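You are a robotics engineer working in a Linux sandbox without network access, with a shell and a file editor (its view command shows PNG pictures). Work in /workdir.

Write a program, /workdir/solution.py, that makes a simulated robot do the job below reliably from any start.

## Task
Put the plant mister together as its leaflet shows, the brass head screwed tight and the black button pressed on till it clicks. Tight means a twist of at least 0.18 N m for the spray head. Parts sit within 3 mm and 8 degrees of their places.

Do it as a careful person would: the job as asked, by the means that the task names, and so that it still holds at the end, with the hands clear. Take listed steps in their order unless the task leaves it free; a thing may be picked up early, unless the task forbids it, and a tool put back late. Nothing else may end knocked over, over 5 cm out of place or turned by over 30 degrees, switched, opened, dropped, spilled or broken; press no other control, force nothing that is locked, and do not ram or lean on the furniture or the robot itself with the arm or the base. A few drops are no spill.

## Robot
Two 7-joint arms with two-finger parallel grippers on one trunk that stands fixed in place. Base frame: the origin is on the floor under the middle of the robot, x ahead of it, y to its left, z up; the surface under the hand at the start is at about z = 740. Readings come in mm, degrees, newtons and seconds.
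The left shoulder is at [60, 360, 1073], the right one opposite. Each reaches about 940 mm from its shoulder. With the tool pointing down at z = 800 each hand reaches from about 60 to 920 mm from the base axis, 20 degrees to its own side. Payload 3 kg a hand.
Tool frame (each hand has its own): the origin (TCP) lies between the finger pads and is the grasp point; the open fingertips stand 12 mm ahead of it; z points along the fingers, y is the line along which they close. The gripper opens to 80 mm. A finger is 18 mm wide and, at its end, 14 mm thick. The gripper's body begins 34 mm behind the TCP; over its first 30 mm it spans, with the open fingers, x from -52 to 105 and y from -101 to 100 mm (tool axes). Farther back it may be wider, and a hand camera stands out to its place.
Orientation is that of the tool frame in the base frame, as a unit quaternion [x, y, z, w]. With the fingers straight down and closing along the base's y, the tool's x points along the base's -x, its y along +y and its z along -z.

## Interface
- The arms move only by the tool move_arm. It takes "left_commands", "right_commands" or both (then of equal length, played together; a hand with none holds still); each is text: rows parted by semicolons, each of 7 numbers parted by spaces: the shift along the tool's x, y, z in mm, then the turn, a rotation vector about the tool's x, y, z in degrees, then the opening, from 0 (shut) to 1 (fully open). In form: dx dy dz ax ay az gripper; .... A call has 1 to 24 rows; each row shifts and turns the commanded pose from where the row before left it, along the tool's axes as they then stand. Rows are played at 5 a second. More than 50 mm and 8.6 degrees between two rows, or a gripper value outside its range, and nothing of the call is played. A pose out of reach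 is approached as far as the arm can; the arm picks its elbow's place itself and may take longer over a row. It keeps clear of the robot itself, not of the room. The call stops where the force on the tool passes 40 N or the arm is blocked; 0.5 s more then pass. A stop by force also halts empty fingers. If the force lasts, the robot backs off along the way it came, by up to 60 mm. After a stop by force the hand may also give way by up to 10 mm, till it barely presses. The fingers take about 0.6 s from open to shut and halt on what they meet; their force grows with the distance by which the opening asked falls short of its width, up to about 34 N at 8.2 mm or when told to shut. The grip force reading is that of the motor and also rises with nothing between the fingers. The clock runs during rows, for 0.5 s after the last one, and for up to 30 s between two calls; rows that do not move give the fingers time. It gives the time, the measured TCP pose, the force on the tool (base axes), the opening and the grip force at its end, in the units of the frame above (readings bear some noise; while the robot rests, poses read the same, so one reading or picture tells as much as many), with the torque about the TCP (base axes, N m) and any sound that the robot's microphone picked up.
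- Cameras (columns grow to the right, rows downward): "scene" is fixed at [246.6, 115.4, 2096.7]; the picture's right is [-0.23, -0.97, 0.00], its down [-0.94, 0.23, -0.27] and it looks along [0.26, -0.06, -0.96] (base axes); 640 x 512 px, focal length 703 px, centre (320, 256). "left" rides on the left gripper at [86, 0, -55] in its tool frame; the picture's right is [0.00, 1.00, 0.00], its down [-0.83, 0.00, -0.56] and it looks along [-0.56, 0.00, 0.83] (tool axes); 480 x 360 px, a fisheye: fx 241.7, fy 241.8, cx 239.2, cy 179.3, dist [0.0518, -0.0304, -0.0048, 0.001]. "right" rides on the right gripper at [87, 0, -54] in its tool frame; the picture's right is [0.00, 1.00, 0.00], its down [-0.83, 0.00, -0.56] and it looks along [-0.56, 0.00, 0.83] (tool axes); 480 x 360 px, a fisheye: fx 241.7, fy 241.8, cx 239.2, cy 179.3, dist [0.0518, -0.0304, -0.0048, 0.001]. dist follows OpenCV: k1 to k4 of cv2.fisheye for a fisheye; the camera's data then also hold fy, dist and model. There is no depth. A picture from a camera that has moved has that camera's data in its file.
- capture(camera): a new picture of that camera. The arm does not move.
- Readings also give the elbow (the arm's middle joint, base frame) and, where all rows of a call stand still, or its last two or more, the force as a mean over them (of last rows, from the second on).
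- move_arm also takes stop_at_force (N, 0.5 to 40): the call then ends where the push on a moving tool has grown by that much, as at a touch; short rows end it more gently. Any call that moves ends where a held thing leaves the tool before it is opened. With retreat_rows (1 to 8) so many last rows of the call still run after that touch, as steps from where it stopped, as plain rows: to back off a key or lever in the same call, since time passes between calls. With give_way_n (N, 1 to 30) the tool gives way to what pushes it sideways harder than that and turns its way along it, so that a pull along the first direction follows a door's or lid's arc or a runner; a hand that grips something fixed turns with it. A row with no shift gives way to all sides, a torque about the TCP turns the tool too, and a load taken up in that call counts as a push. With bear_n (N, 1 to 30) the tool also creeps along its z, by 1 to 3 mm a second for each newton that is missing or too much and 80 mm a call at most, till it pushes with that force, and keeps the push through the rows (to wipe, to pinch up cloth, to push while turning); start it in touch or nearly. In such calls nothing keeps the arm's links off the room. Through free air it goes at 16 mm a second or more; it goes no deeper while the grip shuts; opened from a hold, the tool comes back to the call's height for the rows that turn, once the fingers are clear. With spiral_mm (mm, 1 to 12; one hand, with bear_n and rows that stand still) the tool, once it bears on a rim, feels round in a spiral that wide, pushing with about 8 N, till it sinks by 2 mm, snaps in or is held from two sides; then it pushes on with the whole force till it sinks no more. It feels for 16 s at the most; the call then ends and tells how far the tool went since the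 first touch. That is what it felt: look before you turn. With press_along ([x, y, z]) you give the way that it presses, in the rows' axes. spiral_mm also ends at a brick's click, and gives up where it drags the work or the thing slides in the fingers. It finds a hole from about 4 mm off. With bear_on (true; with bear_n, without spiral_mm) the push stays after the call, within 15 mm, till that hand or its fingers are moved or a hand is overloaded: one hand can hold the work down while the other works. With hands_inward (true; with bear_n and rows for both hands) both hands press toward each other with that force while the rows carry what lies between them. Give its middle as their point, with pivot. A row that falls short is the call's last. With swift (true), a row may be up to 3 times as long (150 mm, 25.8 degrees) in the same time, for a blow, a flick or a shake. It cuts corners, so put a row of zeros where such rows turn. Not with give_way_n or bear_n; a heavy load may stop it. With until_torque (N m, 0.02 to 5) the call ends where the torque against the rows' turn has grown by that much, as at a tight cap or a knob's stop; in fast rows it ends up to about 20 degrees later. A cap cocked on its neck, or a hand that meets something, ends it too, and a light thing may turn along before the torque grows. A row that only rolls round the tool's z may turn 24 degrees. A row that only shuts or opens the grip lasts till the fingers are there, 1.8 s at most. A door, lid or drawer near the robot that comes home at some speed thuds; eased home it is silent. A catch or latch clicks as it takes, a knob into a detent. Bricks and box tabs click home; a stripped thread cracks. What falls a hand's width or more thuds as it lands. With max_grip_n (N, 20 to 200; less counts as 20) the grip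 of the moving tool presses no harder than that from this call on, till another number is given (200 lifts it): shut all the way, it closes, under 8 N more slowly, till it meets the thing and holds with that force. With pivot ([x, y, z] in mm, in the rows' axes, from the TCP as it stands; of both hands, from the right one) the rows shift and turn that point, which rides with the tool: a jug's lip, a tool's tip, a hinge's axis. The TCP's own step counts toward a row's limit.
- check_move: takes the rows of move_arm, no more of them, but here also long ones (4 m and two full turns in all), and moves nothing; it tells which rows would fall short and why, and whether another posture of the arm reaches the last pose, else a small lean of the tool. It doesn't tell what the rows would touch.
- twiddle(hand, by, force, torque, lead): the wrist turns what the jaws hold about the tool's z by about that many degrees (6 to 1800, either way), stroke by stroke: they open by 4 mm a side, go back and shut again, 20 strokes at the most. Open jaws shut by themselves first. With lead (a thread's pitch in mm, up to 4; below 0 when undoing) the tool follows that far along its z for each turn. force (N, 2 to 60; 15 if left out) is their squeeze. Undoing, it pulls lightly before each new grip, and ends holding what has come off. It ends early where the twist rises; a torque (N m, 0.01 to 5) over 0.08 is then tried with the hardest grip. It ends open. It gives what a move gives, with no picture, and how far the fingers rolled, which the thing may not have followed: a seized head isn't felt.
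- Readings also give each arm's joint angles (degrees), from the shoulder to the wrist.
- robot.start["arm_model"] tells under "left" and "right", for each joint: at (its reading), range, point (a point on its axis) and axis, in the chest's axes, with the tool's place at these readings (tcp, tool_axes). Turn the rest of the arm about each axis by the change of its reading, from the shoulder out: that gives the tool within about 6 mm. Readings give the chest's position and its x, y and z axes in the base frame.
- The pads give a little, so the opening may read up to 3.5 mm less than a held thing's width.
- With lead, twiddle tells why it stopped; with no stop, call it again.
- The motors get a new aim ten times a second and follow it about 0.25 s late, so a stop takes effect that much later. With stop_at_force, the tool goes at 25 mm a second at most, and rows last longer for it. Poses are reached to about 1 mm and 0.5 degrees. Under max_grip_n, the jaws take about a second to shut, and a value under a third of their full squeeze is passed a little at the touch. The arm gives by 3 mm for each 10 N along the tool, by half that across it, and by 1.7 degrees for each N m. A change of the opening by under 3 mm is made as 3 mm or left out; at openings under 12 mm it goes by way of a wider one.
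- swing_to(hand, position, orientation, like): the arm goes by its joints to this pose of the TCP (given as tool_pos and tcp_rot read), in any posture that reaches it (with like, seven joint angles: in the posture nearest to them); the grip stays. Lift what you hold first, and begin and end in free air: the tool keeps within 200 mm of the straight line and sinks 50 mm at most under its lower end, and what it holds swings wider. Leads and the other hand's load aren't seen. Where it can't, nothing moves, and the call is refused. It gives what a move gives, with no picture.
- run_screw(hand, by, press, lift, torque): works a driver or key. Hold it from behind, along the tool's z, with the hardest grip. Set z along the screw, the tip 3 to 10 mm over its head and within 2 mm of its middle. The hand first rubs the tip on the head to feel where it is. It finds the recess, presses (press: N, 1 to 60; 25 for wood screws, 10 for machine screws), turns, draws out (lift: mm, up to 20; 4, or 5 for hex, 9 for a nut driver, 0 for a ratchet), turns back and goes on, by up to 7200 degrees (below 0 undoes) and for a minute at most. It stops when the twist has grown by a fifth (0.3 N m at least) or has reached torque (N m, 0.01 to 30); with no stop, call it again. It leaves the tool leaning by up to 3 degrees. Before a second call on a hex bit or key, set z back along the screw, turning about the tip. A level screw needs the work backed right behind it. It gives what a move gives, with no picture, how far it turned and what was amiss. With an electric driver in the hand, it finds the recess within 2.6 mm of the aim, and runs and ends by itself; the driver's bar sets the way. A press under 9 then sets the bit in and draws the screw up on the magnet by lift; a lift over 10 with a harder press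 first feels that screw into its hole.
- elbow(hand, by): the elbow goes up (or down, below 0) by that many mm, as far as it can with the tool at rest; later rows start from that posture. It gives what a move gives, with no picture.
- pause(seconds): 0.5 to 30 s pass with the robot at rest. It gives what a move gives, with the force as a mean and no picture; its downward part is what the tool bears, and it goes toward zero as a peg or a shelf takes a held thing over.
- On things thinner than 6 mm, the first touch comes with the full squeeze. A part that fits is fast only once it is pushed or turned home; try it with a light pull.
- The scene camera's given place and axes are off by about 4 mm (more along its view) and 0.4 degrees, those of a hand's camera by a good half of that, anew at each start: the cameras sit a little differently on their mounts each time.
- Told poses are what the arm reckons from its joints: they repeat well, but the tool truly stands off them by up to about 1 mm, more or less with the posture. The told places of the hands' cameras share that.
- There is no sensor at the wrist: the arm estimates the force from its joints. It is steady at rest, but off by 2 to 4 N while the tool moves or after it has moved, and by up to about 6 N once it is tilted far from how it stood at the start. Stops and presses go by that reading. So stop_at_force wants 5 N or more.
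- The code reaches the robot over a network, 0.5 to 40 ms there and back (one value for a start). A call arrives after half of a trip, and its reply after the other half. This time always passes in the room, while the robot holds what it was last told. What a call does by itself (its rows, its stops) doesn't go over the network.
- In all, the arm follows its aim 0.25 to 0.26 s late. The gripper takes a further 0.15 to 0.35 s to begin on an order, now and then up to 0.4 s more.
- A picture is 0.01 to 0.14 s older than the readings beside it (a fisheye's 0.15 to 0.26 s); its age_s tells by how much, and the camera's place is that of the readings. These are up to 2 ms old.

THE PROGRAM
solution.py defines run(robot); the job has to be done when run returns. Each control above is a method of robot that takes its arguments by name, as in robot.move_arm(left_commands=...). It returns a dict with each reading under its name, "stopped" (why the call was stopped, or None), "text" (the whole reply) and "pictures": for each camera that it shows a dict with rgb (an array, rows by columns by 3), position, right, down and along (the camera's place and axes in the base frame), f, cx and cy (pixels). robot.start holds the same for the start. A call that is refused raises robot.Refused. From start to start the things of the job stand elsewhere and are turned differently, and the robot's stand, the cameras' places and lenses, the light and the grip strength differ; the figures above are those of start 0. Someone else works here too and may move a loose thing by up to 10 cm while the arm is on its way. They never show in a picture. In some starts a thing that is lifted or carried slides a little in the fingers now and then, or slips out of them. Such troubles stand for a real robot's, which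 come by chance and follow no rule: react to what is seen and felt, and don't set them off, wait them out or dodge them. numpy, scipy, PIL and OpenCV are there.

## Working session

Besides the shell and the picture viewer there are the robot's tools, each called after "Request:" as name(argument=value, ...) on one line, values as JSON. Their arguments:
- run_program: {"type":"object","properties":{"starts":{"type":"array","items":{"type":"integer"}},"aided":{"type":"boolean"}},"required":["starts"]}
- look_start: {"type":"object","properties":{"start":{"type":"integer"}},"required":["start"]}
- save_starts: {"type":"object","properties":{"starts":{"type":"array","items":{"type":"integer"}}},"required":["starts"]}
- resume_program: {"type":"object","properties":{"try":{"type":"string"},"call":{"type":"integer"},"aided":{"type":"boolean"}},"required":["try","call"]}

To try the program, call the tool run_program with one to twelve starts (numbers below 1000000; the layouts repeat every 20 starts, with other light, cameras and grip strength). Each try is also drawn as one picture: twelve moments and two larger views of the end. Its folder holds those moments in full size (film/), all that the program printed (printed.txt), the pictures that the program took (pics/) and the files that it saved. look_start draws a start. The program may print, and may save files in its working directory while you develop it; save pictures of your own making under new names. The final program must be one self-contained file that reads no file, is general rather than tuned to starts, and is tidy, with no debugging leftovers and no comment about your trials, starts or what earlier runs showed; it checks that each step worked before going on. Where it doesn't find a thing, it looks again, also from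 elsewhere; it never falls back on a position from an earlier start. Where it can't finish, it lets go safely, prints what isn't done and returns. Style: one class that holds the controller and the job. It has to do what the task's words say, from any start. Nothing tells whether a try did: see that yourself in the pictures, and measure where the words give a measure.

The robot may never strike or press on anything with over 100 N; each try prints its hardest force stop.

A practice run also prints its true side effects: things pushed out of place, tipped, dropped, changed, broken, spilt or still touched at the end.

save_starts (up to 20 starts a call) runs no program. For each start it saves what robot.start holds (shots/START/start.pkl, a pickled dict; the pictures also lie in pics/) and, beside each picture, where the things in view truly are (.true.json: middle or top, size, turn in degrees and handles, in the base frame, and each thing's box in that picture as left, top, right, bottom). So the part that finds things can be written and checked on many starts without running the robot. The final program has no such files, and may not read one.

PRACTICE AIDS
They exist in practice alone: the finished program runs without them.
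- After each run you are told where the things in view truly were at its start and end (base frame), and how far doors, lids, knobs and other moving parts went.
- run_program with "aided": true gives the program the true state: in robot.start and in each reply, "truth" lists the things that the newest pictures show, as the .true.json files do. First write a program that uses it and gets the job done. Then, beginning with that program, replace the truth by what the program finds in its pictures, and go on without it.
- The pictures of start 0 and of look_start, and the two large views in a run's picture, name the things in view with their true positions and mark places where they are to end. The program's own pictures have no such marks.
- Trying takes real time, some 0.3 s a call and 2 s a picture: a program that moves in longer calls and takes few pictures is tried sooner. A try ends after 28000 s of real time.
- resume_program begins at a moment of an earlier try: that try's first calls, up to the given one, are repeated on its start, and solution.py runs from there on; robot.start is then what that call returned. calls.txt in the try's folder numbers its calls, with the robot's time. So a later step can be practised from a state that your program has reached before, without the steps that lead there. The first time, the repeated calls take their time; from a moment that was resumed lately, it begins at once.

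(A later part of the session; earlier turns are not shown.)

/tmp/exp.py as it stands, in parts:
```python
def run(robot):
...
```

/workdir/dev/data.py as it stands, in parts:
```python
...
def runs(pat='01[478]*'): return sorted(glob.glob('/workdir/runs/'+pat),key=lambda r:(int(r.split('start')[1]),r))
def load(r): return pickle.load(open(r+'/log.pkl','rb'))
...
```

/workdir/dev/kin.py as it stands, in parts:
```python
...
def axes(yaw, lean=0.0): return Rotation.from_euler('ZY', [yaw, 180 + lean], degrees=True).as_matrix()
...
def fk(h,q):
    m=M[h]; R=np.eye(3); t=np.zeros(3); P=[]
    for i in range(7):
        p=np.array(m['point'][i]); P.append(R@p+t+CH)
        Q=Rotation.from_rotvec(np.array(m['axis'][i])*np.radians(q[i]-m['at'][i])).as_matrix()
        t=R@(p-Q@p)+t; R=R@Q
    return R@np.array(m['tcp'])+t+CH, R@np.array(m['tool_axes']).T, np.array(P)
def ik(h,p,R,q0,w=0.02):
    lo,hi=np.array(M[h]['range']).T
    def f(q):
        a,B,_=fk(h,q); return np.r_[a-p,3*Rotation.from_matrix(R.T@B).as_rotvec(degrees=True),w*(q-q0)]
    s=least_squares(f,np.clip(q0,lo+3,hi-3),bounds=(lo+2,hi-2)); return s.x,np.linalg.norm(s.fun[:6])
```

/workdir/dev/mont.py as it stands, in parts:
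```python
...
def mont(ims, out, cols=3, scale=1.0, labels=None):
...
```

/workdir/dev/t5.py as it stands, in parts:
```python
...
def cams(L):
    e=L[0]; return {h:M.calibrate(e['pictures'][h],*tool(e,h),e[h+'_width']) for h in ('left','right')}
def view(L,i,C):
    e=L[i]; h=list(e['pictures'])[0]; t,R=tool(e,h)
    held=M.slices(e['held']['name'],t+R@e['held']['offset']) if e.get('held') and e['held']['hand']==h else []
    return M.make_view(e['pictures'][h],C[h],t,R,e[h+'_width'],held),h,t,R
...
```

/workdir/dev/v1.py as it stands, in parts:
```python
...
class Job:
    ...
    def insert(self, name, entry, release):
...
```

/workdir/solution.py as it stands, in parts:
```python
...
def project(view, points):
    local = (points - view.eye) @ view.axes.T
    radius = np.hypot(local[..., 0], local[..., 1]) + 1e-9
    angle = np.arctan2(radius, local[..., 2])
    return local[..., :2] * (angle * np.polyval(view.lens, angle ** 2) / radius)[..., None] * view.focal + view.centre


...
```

```bash
cd /workdir; cat dev/tail.py; cat mkdev.sh mkres.sh; cat dev/data.py dev/t5.py dev/pics.py dev/lg.py
```

```text
import pickle, traceback, copy
NAMES = dict(bottle='mister bottle', barrel='pump barrel', spring='pump spring', plunger='pump plunger', head='spray head', button='thumb button', holder='pump parts holder')
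np.set_printoptions(precision=1, suppress=True, linewidth=200)

class Dev(Mister):
    def __init__(self, robot):
        self.log = []; self.truth = {}; self.lines = []
        super().__init__(robot)
        self.note(robot.start, 'start')
    def note(self, rep, kind):
        tr = {k: t for t in rep.get('truth') or [] for k, v in NAMES.items() if t['name'] == v}
        self.truth.update(tr)
        tag = '/'.join(f.name for f in traceback.extract_stack() if f.filename.endswith('solution.py') and f.name not in ('run', 'note', 'call', 'attempt', 'play', '<module>'))
        self.log.append(dict(n=len(self.log), kind=kind, tag=tag, truth=tr, stopped=rep.get('stopped'), heard=rep.get('heard'), text=rep.get('text'), pictures=rep.get('pictures'),
                             state={k: copy.copy(v) for k, v in vars(self).items() if k not in ('robot', 'log', 'truth', 'lines', 'readings')},
                             held=self.held and dict(vars(self.held)), stack=dict(self.stack), at=dict(self.at), nozzle=self.nozzle, turned=self.turned,
                             **{k: v for k, v in self.readings.items() if k.startswith(('left_', 'right_', 'time'))}))
    def call(self, control, **a):
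        rep = super().call(control, **a)
        self.note(rep, 'capture' if 'camera' in a else 'pause' if 'seconds' in a else 'swing' if 'like' in a else 'move')
        return rep
    def say(self, *a): self.lines.append(f'{len(self.log) - 1} ' + ' '.join(str(v) for v in a))
    def true(self, name):
        t = self.truth[name]; p = np.array([*t['centre'][:2], t['foot_top_z'][0]], float)
        return p - 11 * unit(t['yaw'] + 180) if name == 'head' else p
    def identify(self, views):
        m = super().identify(views)
        if self.truth: self.say('survey', m, {k: round(float(apart(v, self.true(k)))) for k, v in self.at.items() if k in self.truth}, 'nozzle', wrap(self.nozzle - self.truth['head']['yaw'] - 180))
        return m
    def pick(self, hand, name):
        super().pick(hand, name)
        if self.truth: self.say('pick', hand, name, 'w', self.width(hand), 'inhand err', self.held.offset - self.axes(hand).T @ (self.true(name) - self.tcp(hand)))
    def lower(self, target, yaw):
        n = len(self.log); name, hand = self.held.name, self.held.hand
        if self.truth: self.say('aim', name, 'err', (tool_axes(yaw).T @ (target - self.true('bottle')))[:2], 'inhand err', self.held.offset - self.axes(hand).T @ (self.true(name) - self.tcp(hand)))
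        super().lower(target, yaw)
        self.say('lowered', name, 'calls', len(self.log) - n, 'stops', sum(bool(e['stopped']) for e in self.log[n:]))
    def sits(self, views, name):
        r = super().sits(views, name)
        if self.truth and name not in ('bottle', 'spring'):
            base, score = fit_part(views, name, raised(self.at['bottle'], self.stack[name]), (12, 12, 0), self.top(name) + 1 if name in RACKED else 0)
            self.say('sits', name, r, round(score, 2), round(apart(base, self.at['bottle']), 1), 'true', self.true(name)[2] - TABLE, self.truth[name]['tilt'])
        return r
    def over_head(self, yaw):
        e = self.nozzle
        super().over_head(yaw)
        if self.truth: self.say('over', round(self.turned), 'lag', round(wrap(self.nozzle - e)), 'nozzle err', round(wrap(self.nozzle - self.truth['head']['yaw'] - 180)), 'xy', self.axes('right').T @ (self.at['bottle'] - self.true('bottle')), 'h', self.true('head')[2] - TABLE, 'rel', (self.truth['head']['yaw'] - self.truth['bottle']['yaw']) % 360)
    def hold_bottle(self, heading):
        h = super().hold_bottle(heading); self.say('hold', round(heading), 'height', round(h, 1), 'w', self.width('left')); return h
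    def twist(self):
        n = len(self.log); r = super().twist()
        if self.truth:
            rel = [(e['truth']['head']['yaw'] - e['truth']['bottle']['yaw']) % 360 for e in self.log[n:] if 'head' in e['truth'] and 'bottle' in e['truth']]
            self.say('twist', round(r, 2), 'calls', len(self.log) - n, 'head went', wrap(rel[0] - rel[-1]), 'grip', max(e['right_gripper_force'] for e in self.log[n:]), 'h', self.true('head')[2] - TABLE)
        return r
    def verdict(self):
        if not self.truth: return
        b = self.true('bottle')
        self.say('END', {k: (round(apart(self.true(k), b), 1), self.true(k)[2] - TABLE, self.truth[k]['tilt']) for k in PARTS})

def run(robot):
    job = Dev(robot)
    try:
        job.run()
        job.verdict()
    finally:
        pickle.dump(job.log, open('log.pkl', 'wb'))
        open('dev.txt', 'w').write('\n'.join(job.lines) + '\n')
#!/bin/sh
cat /workdir/dev/main.py /workdir/dev/tail.py > /workdir/solution.py
#!/bin/sh
cat /workdir/dev/main.py /workdir/dev/tail.py > /workdir/solution.py
cat >> /workdir/solution.py <<F

def run(robot):
    job = Dev.__new__(Dev); e = pickle.load(open('/workdir/runs/$1/log.pkl', 'rb'))[$2]
    vars(job).update(e['state']); job.robot = robot; job.log = []; job.lines = []; job.truth = dict(e['truth'])
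    job.readings = {k: v for k, v in e.items() if k.startswith(('left_', 'right_'))}; job.readings.update(robot.start)
    for h in SHOULDER: job.yaw[h] = job.angles(h)[0]
    job.note(robot.start, 'start')
    try:
        exec('''$3''', globals(), dict(job=job))
    finally:
        pickle.dump(job.log, open('log.pkl', 'wb'))
        open('dev.txt', 'w').write('\n'.join(job.lines) + '\n')
F
import pickle,glob,os,sys,numpy as np,cv2
from scipy.spatial.transform import Rotation as Ro
sys.path.insert(0,'/workdir/dev')
from mont import mont
np.set_printoptions(precision=2,suppress=True,linewidth=200)
def runs(pat='01[478]*'): return sorted(glob.glob('/workdir/runs/'+pat),key=lambda r:(int(r.split('start')[1]),r))
def load(r): return pickle.load(open(r+'/log.pkl','rb'))
def tool(e,h): return np.array(e[h+'_tool_pos'],float),Ro.from_quat(e[h+'_tcp_rot']).as_matrix()
def unit(a): return np.array([np.cos(np.radians(a)),np.sin(np.radians(a)),0])
def tbase(t,name):
    p=np.array([*t['centre'][:2],t['foot_top_z'][0]],float)
    return p-11*unit(t['yaw']+180) if name=='head' else p
import sys; sys.path.insert(0,'/workdir/dev')
from data import *
import main as M
from types import SimpleNamespace
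def cams(L):
    e=L[0]; return {h:M.calibrate(e['pictures'][h],*tool(e,h),e[h+'_width']) for h in ('left','right')}
def view(L,i,C):
    e=L[i]; h=list(e['pictures'])[0]; t,R=tool(e,h)
    held=M.slices(e['held']['name'],t+R@e['held']['offset']) if e.get('held') and e['held']['hand']==h else []
    return M.make_view(e['pictures'][h],C[h],t,R,e[h+'_width'],held),h,t,R
if __name__=='__main__':
  for r in sys.argv[1:]:
    L=load('/workdir/runs/'+r); C=cams(L); print(r,{h:c.mount for h,c in C.items()})
    for i,e in enumerate(L):
        if e['kind']=='capture' and 'over_head' in e['tag']:
            v,h,t,R=view(L,i,C); tb=tbase(e['truth']['bottle'],'bottle'); th=tbase(e['truth']['head'],'head'); tp=tbase(e['truth']['plunger'],'plunger')
            st=e['stack']; out=[]
            for names,floor in ((list(st),0),(['bottle'],0),(['plunger','head'],0),(['plunger'],146),(['head'],0)):
                model=lambda b:[p for n in names for p in M.slices(n,b+st[n]*M.UP,False)]
                b,s=M.fit([v],model,e['at']['bottle'],(6,6,0),floor); out.append(f"{(R.T@(b-tb))[:2]}{s:.2f}")
            print(i,*out,'hd',(R.T@(th-tb))[:2],'pl',(R.T@(tp-tb))[:2])
import sys; sys.path.insert(0,'/workdir/dev')
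from data import *
ims=[];lab=[]
for a in sys.argv[1:]:
    r,_,rng=a.partition(':'); L=load('/workdir/runs/'+r); lo,hi=(int(v) for v in rng.split('-')) if rng else (0,9999)
    for e in L[lo:hi+1]:
        if e['kind']=='capture':
            for k,p in e['pictures'].items(): ims.append(p['rgb']); lab.append(f"{r[9:]}:{e['n']} {k[0]} {e['tag'][-40:]}")
mont(ims[:12],'/tmp/a.png',cols=min(4,len(ims)),labels=lab); print(len(ims))
import pickle,sys,numpy as np
from scipy.spatial.transform import Rotation as Ro
L=pickle.load(open('/workdir/runs/'+sys.argv[1]+'/log.pkl','rb'))
a,b=int(sys.argv[2]),int(sys.argv[3]); parts=sys.argv[4].split(',') if len(sys.argv)>4 else []
for e in L[a:b]:
    if e['kind']=='pause': continue
    tag=e['tag'].split('/'); s=f"{e['n']} {'/'.join(tag[-3:])[-26:]}"
    for h in (sys.argv[5].split(',') if len(sys.argv)>5 else ('left','right')):
        R=Ro.from_quat(e[h+'_tcp_rot']).as_matrix(); yaw=np.degrees(np.arctan2(R[1,1],R[0,1]))-90
        s+=f" |{h[0]}{e[h+'_tool_pos']} y{yaw%360:.0f} w{e[h+'_width']} F{[round(v) for v in e[h+'_force']]} Mz{e[h+'_moment'][2]}"
    for p in parts:
        t=e['truth'].get(p)
        if t: s+=f" {p[:2]}{[int(v) for v in t['centre']]}y{t['yaw']:.0f}t{t['tilt']}"
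    print(s.replace(', ',','),(e['stopped'] or '')[:90],e['heard'] or '')
```

```bash
cd /workdir; cp dev/main.py solution.py
```

```text
(no output)
```

Request:
run_program(starts=[100,101,102,103])

```text
start 100: the program ran to its end; ended at 385 s after 281 calls; force stops 0; side effects: none; picture: runs/029_start100/film.png
truly, at the start (base frame, mm): mister bottle middle [594.0, -36.0, 797.0], turned 178.0 degrees; pump barrel middle [649.0, 225.0, 807.0], turned -63.0 degrees; pump spring middle [669.0, 180.0, 788.0], turned -63.0 degrees; pump plunger middle [692.0, 136.0, 793.0], turned -63.0 degrees; spray head middle [522.0, -145.0, 756.0], turned 89.0 degrees; thumb button middle [753.0, 20.0, 748.0], turned -58.0 degrees; corner post middle [487.0, -310.0, 819.0], turned 0.0 degrees; pump parts holder middle [669.0, 180.0, 761.0], turned -63.0 degrees; corner post middle [487.0, -360.0, 819.0], turned -90.0 degrees; clear pane middle [637.0, -319.0, 803.0], turned 0.0 degrees; corner post middle [487.0, -410.0, 819.0], turned -90.0 degrees; clear pane middle [637.0, -363.0, 803.0], turned 0.0 degrees; mister leaflet middle [897.0, 98.0, 873.0], turned -92.0 degrees; corner post middle [487.0, -460.0, 819.0], turned 180.0 degrees; clear pane middle [637.0, -407.0, 803.0], turned 0.0 degrees; post holder middle [487.0, -385.0, 753.0], turned -90.0 degrees
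truly, at the end (base frame, mm): mister bottle middle [600.0, -29.0, 797.0], turned -60.0 degrees; pump plunger middle [600.0, -29.0, 881.0], turned 89.0 degrees; spray head middle [611.0, -32.0, 861.0], turned 160.0 degrees; thumb button middle [600.0, -29.0, 911.0], turned -70.0 degrees; corner post middle [487.0, -460.0, 819.0], turned 180.0 degrees; corner post middle [487.0, -410.0, 819.0], turned -90.0 degrees; corner post middle [487.0, -360.0, 819.0], turned -90.0 degrees; corner post middle [487.0, -310.0, 819.0], turned 0.0 degrees; post holder middle [487.0, -385.0, 753.0], turned -90.0 degrees; clear pane middle [637.0, -451.0, 803.0], turned 0.0 degrees; clear pane middle [637.0, -407.0, 803.0], turned 0.0 degrees; clear pane middle [637.0, -363.0, 803.0], turned 0.0 degrees; clear pane middle [637.0, -319.0, 803.0], turned 0.0 degrees; pane holder middle [637.0, -385.0, 753.0], turned -90.0 degrees
The mister is put together.

start 101: the program ran to its end; ended at 456 s after 327 calls; force stops 0; side effects: none; picture: runs/029_start101/film.png
truly, at the start (base frame, mm): mister bottle middle [600.0, 149.0, 797.0], turned -120.0 degrees; pump barrel middle [724.0, 272.0, 807.0], turned -70.0 degrees; pump spring middle [739.0, 225.0, 788.0], turned -70.0 degrees; pump plunger middle [756.0, 178.0, 793.0], turned -70.0 degrees; spray head middle [723.0, -47.0, 756.0], turned -161.0 degrees; thumb button middle [789.0, -202.0, 748.0], turned -87.0 degrees; corner post middle [587.0, -360.0, 819.0], turned 0.0 degrees; corner post middle [587.0, -410.0, 819.0], turned -90.0 degrees; pump parts holder middle [739.0, 225.0, 761.0], turned -70.0 degrees; clear pane middle [737.0, -369.0, 803.0], turned 0.0 degrees; clear pane middle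 [737.0, -413.0, 803.0], turned 0.0 degrees; corner post middle [587.0, -460.0, 819.0], turned -90.0 degrees; clear pane middle [737.0, -457.0, 803.0], turned 0.0 degrees; post holder middle [587.0, -435.0, 753.0], turned -90.0 degrees; corner post middle [587.0, -510.0, 819.0], turned -180.0 degrees; pane holder middle [737.0, -435.0, 753.0], turned -90.0 degrees
truly, at the end (base frame, mm): mister bottle middle [597.0, 155.0, 797.0], turned -129.0 degrees; pump plunger middle [597.0, 156.0, 881.0], turned -94.0 degrees; spray head middle [608.0, 155.0, 861.0], turned -179.0 degrees; thumb button middle [597.0, 156.0, 911.0], turned -69.0 degrees; corner post middle [587.0, -460.0, 819.0], turned -90.0 degrees; corner post middle [587.0, -510.0, 819.0], turned -180.0 degrees; corner post middle [587.0, -410.0, 819.0], turned -90.0 degrees; corner post middle [587.0, -360.0, 819.0], turned 0.0 degrees; post holder middle [587.0, -435.0, 753.0], turned -90.0 degrees; clear pane middle [737.0, -501.0, 803.0], turned 0.0 degrees; clear pane middle [737.0, -457.0, 803.0], turned 0.0 degrees; clear pane middle [737.0, -413.0, 803.0], turned 0.0 degrees; clear pane middle [737.0, -369.0, 803.0], turned 0.0 degrees
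Trying again: the right hand was stopped: stopped in row 4 (right hand): the held thing left the tool; the commanded pose is now the measured one.
The mister is put together.

start 102: the program ran to its end; ended at 452 s after 334 calls; force stops 0; side effects: none; picture: runs/029_start102/film.png
truly, at the start (base frame, mm): mister bottle middle [626.0, -205.0, 797.0], turned -109.0 degrees; pump barrel middle [649.0, -22.0, 807.0], turned -86.0 degrees; pump spring middle [651.0, -72.0, 788.0], turned -86.0 degrees; pump plunger middle [654.0, -122.0, 793.0], turned -86.0 degrees; spray head middle [550.0, -299.0, 756.0], turned 178.0 degrees; thumb button middle [561.0, -68.0, 748.0], turned 161.0 degrees; corner post middle [487.0, -510.0, 819.0], turned 0.0 degrees; corner post middle [487.0, -560.0, 819.0], turned -90.0 degrees; clear pane middle [637.0, -519.0, 803.0], turned 0.0 degrees; clear pane middle [637.0, -563.0, 803.0], turned 0.0 degrees; corner post middle [487.0, -610.0, 819.0], turned -90.0 degrees; mister leaflet middle [844.0, -90.0, 873.0], turned -92.0 degrees; pump parts holder middle [651.0, -72.0, 761.0], turned -86.0 degrees; clear pane middle [637.0, -607.0, 803.0], turned 0.0 degrees; post holder middle [487.0, -585.0, 753.0], turned -90.0 degrees; corner post middle [487.0, -660.0, 819.0], turned 180.0 degrees
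truly, at the end (base frame, mm): mister bottle middle [531.0, -175.0, 797.0], turned -159.0 degrees; pump plunger middle [531.0, -175.0, 881.0], turned -128.0 degrees; spray head middle [541.0, -180.0, 861.0], turned 151.0 degrees; thumb button middle [531.0, -175.0, 911.0], turned 143.0 degrees; corner post middle [487.0, -510.0, 819.0], turned 0.0 degrees; corner post middle [487.0, -560.0, 819.0], turned -90.0 degrees; corner post middle [487.0, -610.0, 819.0], turned -90.0 degrees; corner post middle [487.0, -660.0, 819.0], turned 180.0 degrees; post holder middle [487.0, -585.0, 753.0], turned -90.0 degrees; clear pane middle [637.0, -519.0, 803.0], turned 0.0 degrees; clear pane middle [637.0, -563.0, 803.0], turned 0.0 degrees; clear pane middle [637.0, -607.0, 803.0], turned 0.0 degrees; clear pane middle [637.0, -651.0, 803.0], turned 0.0 degrees; pane holder middle [637.0, -585.0, 753.0], turned -90.0 degrees
The mister is put together.

start 103: the program ran to its end; ended at 405 s after 300 calls; force stops 0; side effects: none; picture: runs/029_start103/film.png
truly, at the start (base frame, mm): mister bottle middle [487.0, 132.0, 797.0], turned 14.0 degrees; pump barrel middle [667.0, 137.0, 807.0], turned -105.0 degrees; pump spring middle [653.0, 89.0, 788.0], turned -105.0 degrees; pump plunger middle [640.0, 41.0, 793.0], turned -105.0 degrees; spray head middle [691.0, -55.0, 756.0], turned -86.0 degrees; thumb button middle [650.0, -134.0, 748.0], turned 70.0 degrees; corner post middle [537.0, -360.0, 819.0], turned 0.0 degrees; pump parts holder middle [653.0, 89.0, 761.0], turned -105.0 degrees; corner post middle [537.0, -410.0, 819.0], turned -90.0 degrees; clear pane middle [687.0, -369.0, 803.0], turned 0.0 degrees; corner post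 middle [537.0, -460.0, 819.0], turned -90.0 degrees; clear pane middle [687.0, -413.0, 803.0], turned 0.0 degrees; mister leaflet middle [891.0, 19.0, 873.0], turned -90.0 degrees; post holder middle [537.0, -435.0, 753.0], turned -90.0 degrees
truly, at the end (base frame, mm): mister bottle middle [491.0, 151.0, 797.0], turned -42.0 degrees; pump plunger middle [491.0, 152.0, 881.0], turned -150.0 degrees; spray head middle [502.0, 150.0, 861.0], turned 171.0 degrees; thumb button middle [491.0, 152.0, 911.0], turned 86.0 degrees; corner post middle [537.0, -460.0, 819.0], turned -90.0 degrees; corner post middle [537.0, -510.0, 819.0], turned 180.0 degrees; corner post middle [537.0, -410.0, 819.0], turned -90.0 degrees; corner post middle [537.0, -360.0, 819.0], turned 0.0 degrees; post holder middle [537.0, -435.0, 753.0], turned -90.0 degrees; clear pane middle [687.0, -501.0, 803.0], turned 0.0 degrees; clear pane middle [687.0, -457.0, 803.0], turned 0.0 degrees; clear pane middle [687.0, -413.0, 803.0], turned 0.0 degrees; clear pane middle [687.0, -369.0, 803.0], turned 0.0 degrees; pane holder middle [687.0, -435.0, 753.0], turned -90.0 degrees
The mister is put together.
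```

```bash
cd /workdir; ls runs/029_start100 runs/029_start100/pics | head -30
```

```text
runs/029_start100:
calls.txt
film
film.png
pics
printed.txt
solution.py

runs/029_start100/pics:
000_left.json
000_left.png
000_right.json
000_right.png
000_scene.json
000_scene.png
004_left.json
004_left.png
008_left.json
008_left.png
013_right.json
013_right.png
016_right.json
016_right.png
022_left.json
022_left.png
026_left.json
026_left.png
035_left.json
035_left.png
044_left.json
```

View /workdir/runs/029_start100/film.png

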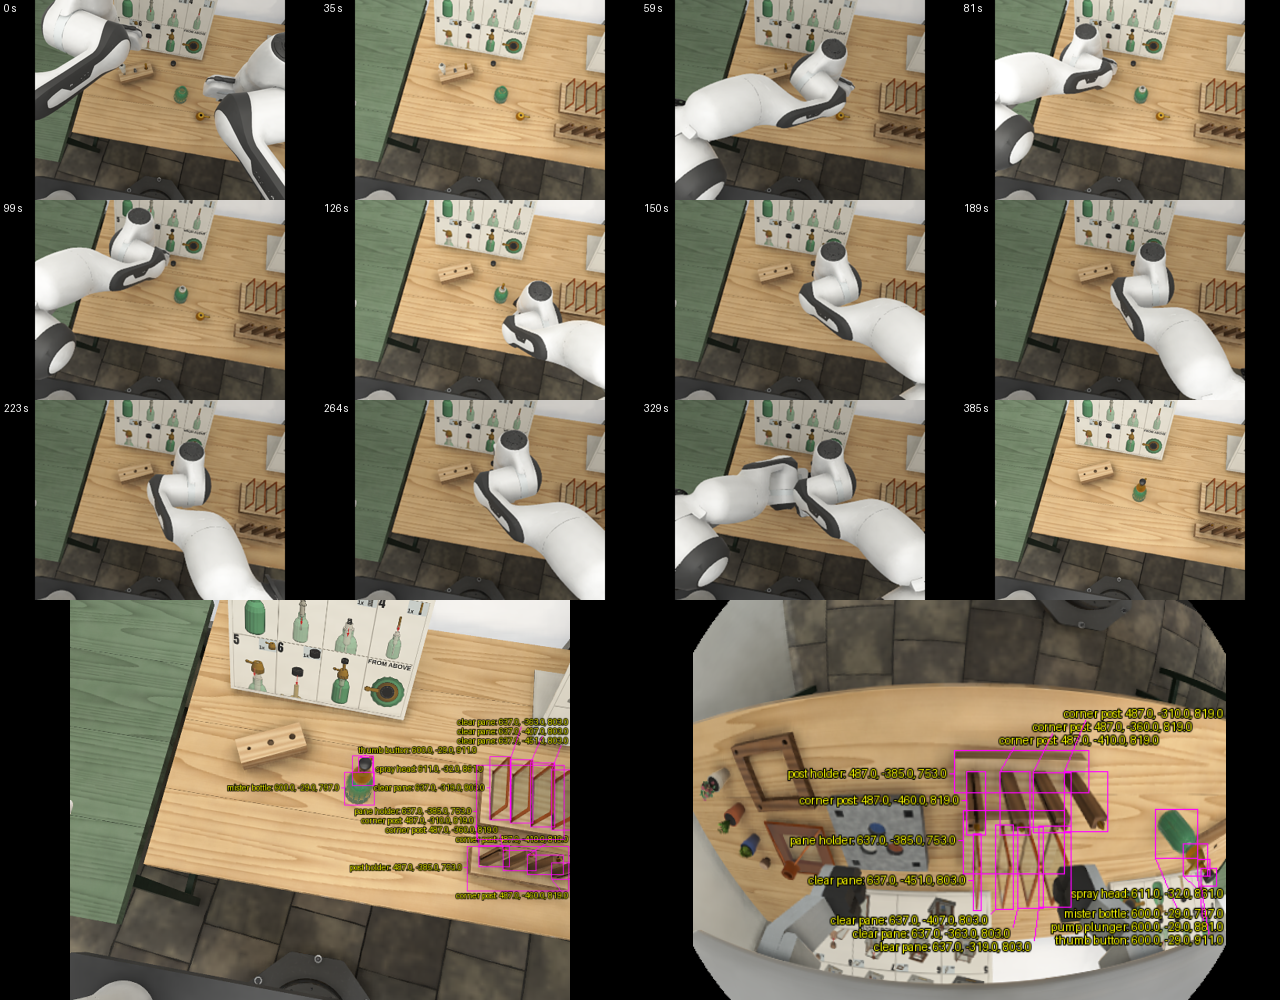

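```bash
cd /workdir; cat runs/028_start0/solution.py | tail -42; cat dev/mont.py; cat > dev/t13.py <<'E'
from t5 import *
ims=[];lab=[]
for r in runs('028*')+runs('027_start55'):
    L=load(r); C=cams(L)
    caps=[i for i,e in enumerate(L) if e['kind']=='capture'][-4:]
    T={}
    for e in L: T.update(e['truth'])
    for n in M.PARTS:
        t=T[n]
        if t['tilt']>5:
            print(r[-8:],n,t['centre'],t['tilt'],t['yaw'],t['foot_top_z'],t.get('size'))
            c=np.array(t['centre'],float); row=[]
            for i in caps:
                v,h,tt,R=view(L,i,C); p=M.project(v,c[None])[0]
                crop=cv2.getRectSubPix(v.rgb,(60,60),tuple(float(x) for x in p)); row.append(cv2.resize(crop,(150,150),interpolation=cv2.INTER_CUBIC))
            ims.append(np.hstack(row)); lab.append(f'{r[-8:]} {n} {t["tilt"]}')
mont(ims,'/tmp/a.png',cols=2,labels=lab)
E
cd dev; python t13.py
```

```text
        if self.truth: self.say('over', round(self.turned), 'lag', round(wrap(self.nozzle - e)), 'nozzle err', round(wrap(self.nozzle - self.truth['head']['yaw'] - 180)), 'xy', self.axes('right').T @ (self.at['bottle'] - self.true('bottle')), 'h', self.true('head')[2] - TABLE, 'rel', (self.truth['head']['yaw'] - self.truth['bottle']['yaw']) % 360)
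    def hold_bottle(self, heading):
        h = super().hold_bottle(heading); self.say('hold', round(heading), 'height', round(h, 1), 'w', self.width('left')); return h
    def twist(self):
        n = len(self.log); r = super().twist()
        if self.truth:
            rel = [(e['truth']['head']['yaw'] - e['truth']['bottle']['yaw']) % 360 for e in self.log[n:] if 'head' in e['truth'] and 'bottle' in e['truth']]
            self.say('twist', round(r, 2), 'calls', len(self.log) - n, 'head went', wrap(rel[0] - rel[-1]), 'grip', max(e['right_gripper_force'] for e in self.log[n:]), 'h', self.true('head')[2] - TABLE)
        return r
    def verdict(self):
        if not self.truth: return
        b = self.true('bottle')
        self.say('END', {k: (round(apart(self.true(k), b), 1), self.true(k)[2] - TABLE, self.truth[k]['tilt']) for k in PARTS})

def run(robot):
    job = Dev(robot)
    try:
        job.run()
        job.verdict()
    finally:
        pickle.dump(job.log, open('log.pkl', 'wb'))
        open('dev.txt', 'w').write('\n'.join(job.lines) + '\n')

def run(robot):
    job = Dev(robot); rng = np.random.default_rng(int(job.tcp('left').sum() * 10))
    try:
        job.survey()
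        for name in ('barrel', 'spring', 'plunger', 'head', 'button'):
            hand = job.choose_hand(job.at[name]); h = rng.uniform(25, 130)
            try:
                job.pick(hand, name); job.move(hand, job.tcp(hand) + (h - 15) * UP, step=25)
                job.opening[hand] = job.width(hand) / 80 + .15; job.play(hand, [[0, 0, -15, 0, 0, 0]] * 4); job.held = None
                job.call(robot.pause, seconds=3); job.call(robot.capture, camera=hand)
                t = job.truth[name]; print(name[:4], int(h), 'moved', int(apart(job.true(name), job.at[name])), 'z', int(t['centre'][2] - TABLE), 'tilt', t['tilt'], end='; ')
            except RuntimeError as e:
                print(name, 'X', str(e)[:30], end='; '); job.held = None
        for hand, sign in (('left', 1), ('right', -1)):
            job.make_room(hand); job.opening[hand] = 1
            for x, y, yaw in ((610, 170, -10), (560, 20, 10)):
                job.travel(hand, np.array([x, sign * y, 1040.0]), sign * yaw, 10); job.look(hand)
    finally:
        pickle.dump(job.log, open('log.pkl', 'wb'))
import sys, pickle, numpy as np, cv2
def mont(ims, out, cols=3, scale=1.0, labels=None):
    ims=[cv2.resize(i,None,fx=scale,fy=scale,interpolation=cv2.INTER_CUBIC) if scale!=1 else i.copy() for i in ims]
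    h=max(i.shape[0] for i in ims); w=max(i.shape[1] for i in ims)
    rows=(len(ims)+cols-1)//cols
    M=np.zeros((rows*h,cols*w,3),np.uint8)
    for k,i in enumerate(ims):
        i=np.ascontiguousarray(i)
        if labels: cv2.putText(i,str(labels[k]),(3,14),cv2.FONT_HERSHEY_SIMPLEX,0.5,(255,0,255),1,cv2.LINE_AA)
        M[k//cols*h:k//cols*h+i.shape[0],k%cols*w:k%cols*w+i.shape[1]]=i
    cv2.imwrite(out,M[:,:,::-1])
if __name__=='__main__':
    S=pickle.load(open(sys.argv[1]+'/shots.pkl','rb'))
    a=int(sys.argv[2]) if len(sys.argv)>2 else 0; b=int(sys.argv[3]) if len(sys.argv)>3 else len(S)
    mont([s['pic']['rgb'] for s in S[a:b]],'/tmp/a.png',labels=[f"{a+i} {s['tag']}" for i,s in enumerate(S[a:b])])
8_start0 spring [666.0, 180.0, 789.0] 18 -63.0 [771.0, 806.0] [12.0, 12.0, 32.0]
8_start1 spring [736.0, 230.0, 790.0] 33 -84.0 [772.0, 808.0] [12.0, 12.0, 32.0]
8_start1 head [754.0, -171.0, 756.0] 180 162.0 [740.0, 772.0] [59.0, 37.0, 32.0]
8_start3 spring [668.0, 103.0, 788.0] 90 -179.0 [781.0, 795.0] [12.0, 12.0, 32.0]
8_start3 plunger [548.0, 126.0, 746.0] 91 53.0 [737.0, 754.0] [12.0, 12.0, 62.0]
8_start5 head [486.0, -30.0, 756.0] 180 -168.0 [740.0, 772.0] [59.0, 37.0, 32.0]
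8_start6 spring [628.0, 82.0, 788.0] 89 173.0 [779.0, 797.0] [12.0, 12.0, 32.0]
8_start6 plunger [611.0, 28.0, 793.0] 8 -112.0 [761.0, 825.0] [12.0, 12.0, 62.0]
8_start8 plunger [813.0, 109.0, 746.0] 91 61.0 [736.0, 755.0] [12.0, 12.0, 62.0]
8_start8 button [629.0, 20.0, 747.0] 180 -32.0 [740.0, 755.0] [25.0, 25.0, 15.0]
_start11 button [707.0, -6.0, 747.0] 180 -123.0 [740.0, 755.0] [25.0, 25.0, 15.0]
_start12 plunger [762.0, 53.0, 788.0] 91 -139.0 [779.0, 797.0] [12.0, 12.0, 62.0]
_start55 plunger [622.0, -104.0, 746.0] 91 -11.0 [738.0, 753.0] [12.0, 12.0, 62.0]
```

View /tmp/a.png

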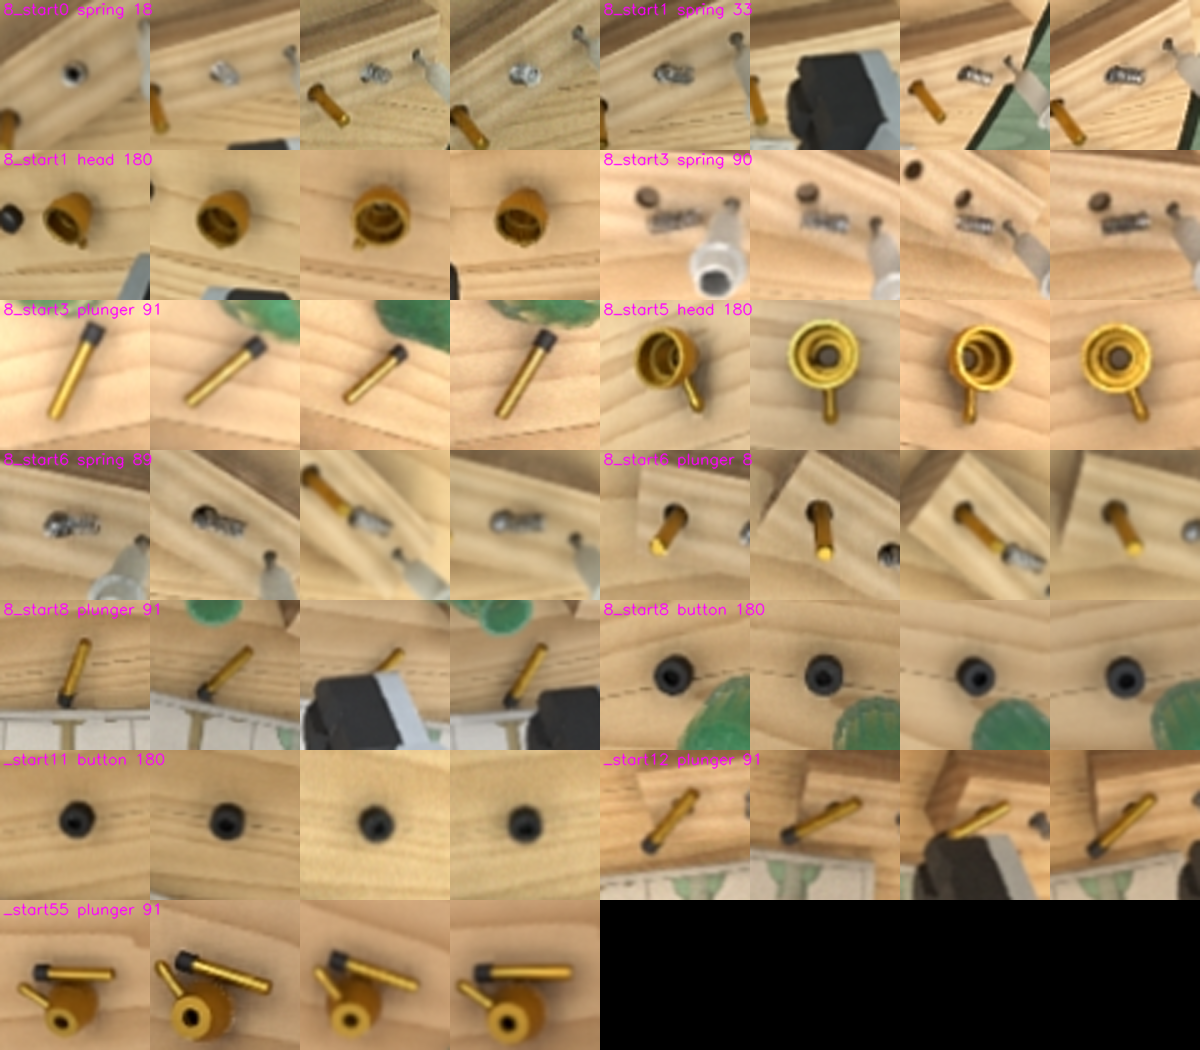

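```bash
cd /workdir; cat dev/kin.py; for r in runs/028*; do echo $r; cat $r/printed.txt; echo; done; grep -n "left the tool" -B3 runs/029_start101/calls.txt | cut -c1-220 | head
```

```text
import pickle, numpy as np
from scipy.spatial.transform import Rotation
from scipy.optimize import least_squares
d=pickle.load(open('/workdir/shots/0/start.pkl','rb')); M=d['arm_model']; CH=np.array(d['chest position'])
def axes(yaw, lean=0.0): return Rotation.from_euler('ZY', [yaw, 180 + lean], degrees=True).as_matrix()
def unit(a): return np.array([np.cos(np.radians(a)),np.sin(np.radians(a)),0])
def fk(h,q):
    m=M[h]; R=np.eye(3); t=np.zeros(3); P=[]
    for i in range(7):
        p=np.array(m['point'][i]); P.append(R@p+t+CH)
        Q=Rotation.from_rotvec(np.array(m['axis'][i])*np.radians(q[i]-m['at'][i])).as_matrix()
        t=R@(p-Q@p)+t; R=R@Q
    return R@np.array(m['tcp'])+t+CH, R@np.array(m['tool_axes']).T, np.array(P)
def ik(h,p,R,q0,w=0.02):
    lo,hi=np.array(M[h]['range']).T
    def f(q):
        a,B,_=fk(h,q); return np.r_[a-p,3*Rotation.from_matrix(R.T@B).as_rotvec(degrees=True),w*(q-q0)]
    s=least_squares(f,np.clip(q0,lo+3,hi-3),bounds=(lo+2,hi-2)); return s.x,np.linalg.norm(s.fun[:6])
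runs/028_start0
barr 64 moved 0 z 67 tilt 3; spri 63 moved 3 z 49 tilt 18; plun 77 moved 0 z 53 tilt 0; head 129 moved 14 z 16 tilt 0; butt 39 moved 6 z 8 tilt 0; 
runs/028_start1
barr 32 moved 0 z 67 tilt 2; spri 82 moved 5 z 50 tilt 33; plun 27 moved 1 z 53 tilt 0; head 86 moved 121 z 16 tilt 180; butt 81 moved 1 z 8 tilt 0; 
runs/028_start11
barr 46 moved 0 z 67 tilt 3; spri 34 moved 2 z 48 tilt 0; plun 88 moved 2 z 53 tilt 0; head 33 moved 9 z 16 tilt 0; butt 121 moved 39 z 7 tilt 180; 
runs/028_start12
barr 85 moved 1 z 67 tilt 2; spri 62 moved 0 z 48 tilt 0; plun 117 moved 12 z 48 tilt 91; head 91 moved 16 z 16 tilt 0; button X the plunger is nowhere to be s; 
runs/028_start3
barr 97 moved 0 z 67 tilt 3; spri 50 moved 18 z 48 tilt 90; plun 125 moved 124 z 6 tilt 91; head 103 moved 32 z 16 tilt 0; butt 60 moved 3 z 8 tilt 0; 
runs/028_start5
barr 48 moved 0 z 67 tilt 3; spri 127 moved 0 z 48 tilt 0; plun 112 moved 1 z 53 tilt 0; head 80 moved 47 z 16 tilt 180; butt 116 moved 1 z 8 tilt 0; 
runs/028_start6
barr 69 moved 0 z 67 tilt 3; spri 99 moved 7 z 48 tilt 89; plun 82 moved 3 z 53 tilt 8; head 127 moved 4 z 16 tilt 0; butt 110 moved 4 z 8 tilt 0; 
runs/028_start8
barr 124 moved 0 z 67 tilt 3; spring X the left hand was stopped: sto; plun 126 moved 113 z 6 tilt 91; head 32 moved 31 z 16 tilt 0; butt 75 moved 56 z 7 tilt 180; 
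```

```bash
cd /workdir; python - <<'E'
import sys; sys.path.insert(0,'dev')
from data import *
L=load('runs/028_start8')
for e in L:
    if e['stopped'] and 'left the tool' not in e['stopped']: print(e['n'],e['tag'],e['stopped'][:150]); n=e['n']
import subprocess
print(subprocess.run(f'python dev/lg.py 028_start8 {n-14} {n+2} spring,barrel left',shell=True,capture_output=True,text=True).stdout)
print(L[n]['at'])
E
cat > dev/t14.py <<'E'
from kin import *
q0=np.array([5.6,-15.4,9.3,142.3,3.1,53.0,12.7]); S=np.array([60,-360,0.])
def path(h,q,poses):
    worst=0
    for p,y,l in poses:
        q,e=ik(h,p,axes(y,l),q,0.05); worst=max(worst,e)
    return q,worst
for P in ([600,0,900],[500,130,900],[540,-170,900]):
    P=np.array(P,float); h=np.degrees(np.arctan2(*(P-S)[1::-1])); print(P,round(h))
    for dy in (-90,-60,0,60,90,120,150,180):
        q,e=path('right',q0,[(P+[0,0,60],h+y,0) for y in np.linspace(0,dy,8)])
        q2,e2=path('right',q,[(P,h+dy,l) for l in np.linspace(0,90,10)])
        print(dy,round(e,1),round(e2,1),q2.round(),fk('right',q2)[2][[3,5]].round().tolist())
print(M['right']['range'])
E
cd dev; python t14.py
```

```text
37 pick/pick/move/glide stopped in row 1 (left hand): the force on the tool changed by as much as was asked; the commanded pose now lies on the row's line, as far along as th
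23 pick/move/glide |l[741.2,258.0,888.9] y356 w44.1 F[-1,0,0] Mz-0.04 sp[727,212,788]y-105t0 ba[741,259,807]y-105t2  
24 pick/move/glide |l[741.3,258.1,869.1] y356 w44.1 F[-1,-1,2] Mz0.04 sp[727,212,788]y-105t0 ba[741,259,807]y-105t2  
25 pick/pick/jaws |l[741.4,258.2,869.0] y356 w18.6 F[-1,-1,2] Mz0.03 sp[727,212,788]y-105t0 ba[741,259,807]y-105t2  
26 move/glide |l[741.6,258.6,978.2] y356 w18.6 F[0,-1,0] Mz-0.03 sp[727,212,788]y-105t0 ba[741,260,916]y-105t2  
27  |l[742.1,258.7,1038.4] y356 w30.6 F[-2,0,-1] Mz-0.04 sp[727,212,788]y-105t0 ba[740,259,807]y-103t2  
29  |l[742.2,258.6,1038.3] y356 w30.6 F[-2,0,-1] Mz-0.04 sp[727,212,788]y-105t0 ba[741,259,807]y-103t3  
30 travel/move/glide |l[724.7,211.9,1010.0] y347 w37.5 F[0,0,-1] Mz0.07 sp[727,212,788]y-105t0 ba[741,259,807]y-103t3  
31 reach_for/move/glide |l[724.7,211.5,1010.4] y347 w37.5 F[0,0,-1] Mz0.02 sp[727,212,788]y-105t0 ba[741,259,807]y-103t3  
33 pick/reach_for/look |l[724.7,211.5,1010.3] y347 w37.5 F[0,0,-1] Mz0.02 sp[727,212,788]y-105t0 ba[741,259,807]y-103t3  
34 reach_for/move/glide |l[725.8,211.3,848.1] y347 w37.5 F[1,0,0] Mz0.1 sp[727,212,788]y-105t0 ba[742,261,807]y-103t2  
36 pick/reach_for/look |l[725.7,211.3,848.3] y347 w37.5 F[0,0,0] Mz0.1 sp[727,212,788]y-105t0 ba[742,261,807]y-103t2  
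37 pick/move/glide |l[726.7,211.7,836.8] y348 w37.5 F[-2,1,2] Mz0.09 sp[727,212,788]y-105t0 ba[742,262,807]y-103t3 stopped in row 1 (left hand): the force on the tool changed by as much as was asked; the c 
38 travel/move/glide |l[727.3,213.3,1009.2] y348 w34.5 F[1,0,0] Mz0.02 sp[727,212,788]y-105t0 ba[742,262,807]y-103t3  

{'bottle': array([668.64,  62.31, 740.  ]), 'barrel': array([741.51, 258.24, 746.  ]), 'spring': array([727.62, 212.52, 772.  ]), 'plunger': array([712.82, 163.76, 762.  ]), 'head': array([ 527.27, -117.79,  740.  ]), 'button': array([576.48,  -3.82, 740.  ])}
[600.   0. 900.] 34
-90 0.1 0.0 [-7. 59. 30. 84. 56. 88. 47.] [[370.0, -358.0, 1176.0], [662.0, -208.0, 961.0]]
-60 0.1 6.9 [  4.  92.  53.  27.  20. 124.  68.] [[369.0, -273.0, 1010.0], [740.0, -170.0, 936.0]]
0 0.1 109.7 [ 34.  76.   0.  27.  -0. 142.   0.] [[332.0, -179.0, 1071.0], [658.0, 39.0, 1070.0]]
60 0.1 7.1 [ 61.  90. -40.  26. -32. 125. -65.] [[260.0, -109.0, 1011.0], [498.0, 195.0, 940.0]]
90 0.1 0.0 [ 54.  54.  -1.  83. -75. 102. -41.] [[240.0, -115.0, 1191.0], [437.0, 140.0, 966.0]]
120 0.1 0.0 [  48.   40.    4.  110. -103.   85.  -30.] [[235.0, -161.0, 1264.0], [395.0, 52.0, 976.0]]
150 0.1 0.1 [  29.   32.   15.  126. -141.   76.  -20.] [[254.0, -227.0, 1300.0], [395.0, -44.0, 983.0]]
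180 0.1 15.9 [ 115.   97.  -73.  125. -154.   46.   76.] [[-2.0, -46.0, 1010.0], [380.0, -44.0, 921.0]]
[500. 130. 900.] 48
-90 0.1 0.0 [ 5. 62. 35. 82. 52. 86. 49.] [[366.0, -288.0, 1162.0], [610.0, -58.0, 958.0]]
-60 0.1 12.4 [ 16.  95.  65.  27.   9. 122.  71.] [[338.0, -200.0, 1010.0], [671.0, -8.0, 934.0]]
0 0.1 116.5 [ 48.  75.   0.  27.  -0. 140.   0.] [[278.0, -117.0, 1073.0], [541.0, 175.0, 1074.0]]
60 0.1 12.4 [ 79.  93. -58.  27. -16. 122. -69.] [[190.0, -67.0, 1011.0], [346.0, 286.0, 936.0]]
90 0.1 0.0 [ 66.  56.   2.  80. -77. 104. -42.] [[183.0, -78.0, 1183.0], [306.0, 224.0, 965.0]]
120 0.1 0.0 [  58.   41.    8.  108. -105.   87.  -32.] [[192.0, -126.0, 1259.0], [288.0, 128.0, 975.0]]
150 0.1 0.1 [  39.   34.   20.  124. -143.   77.  -23.] [[230.0, -189.0, 1294.0], [314.0, 33.0, 981.0]]
180 0.1 16.4 [ 128.   97.  -73.  123. -155.   46.   76.] [[-71.0, -67.0, 1011.0], [298.0, 33.0, 922.0]]
[ 540. -170.  900.] 22
-90 0.0 0.0 [-21.  40.  21. 114.  61.  92.  31.] [[315.0, -426.0, 1267.0], [574.0, -379.0, 976.0]]
-60 0.0 0.0 [-13.  53.  20.  89.  39. 113.  37.] [[358.0, -401.0, 1201.0], [669.0, -340.0, 970.0]]
0 0.0 7.5 [ 21.  82.   3.  27.  -1. 160.   1.] [[362.0, -241.0, 1038.0], [725.0, -99.0, 994.0]]
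60 0.0 0.0 [ 41.  51.  -0.  87. -49. 120. -30.] [[285.0, -165.0, 1207.0], [526.0, 41.0, 976.0]]
90 0.0 0.0 [ 43.  38.   2. 113. -70. 102. -27.] [[246.0, -181.0, 1272.0], [427.0, 8.0, 978.0]]
120 0.0 0.1 [ 39.  27.   6. 134. -98.  90. -19.] [[224.0, -218.0, 1318.0], [360.0, -64.0, 983.0]]
150 0.0 0.2 [  27.   19.    9.  149. -135.   84.  -11.] [[215.0, -265.0, 1345.0], [333.0, -156.0, 987.0]]
180 0.0 83.4 [ 120.   97.  -60.  151.   37.  -31. -101.] [[-31.0, -57.0, 993.0], [316.0, -216.0, 899.0]]
[[-164.0, 164.0], [-99.0, 99.0], [-164.0, 164.0], [6.0, 174.0], [-164.0, 164.0], [-33.0, 179.0], [-209.0, 119.0]]
```

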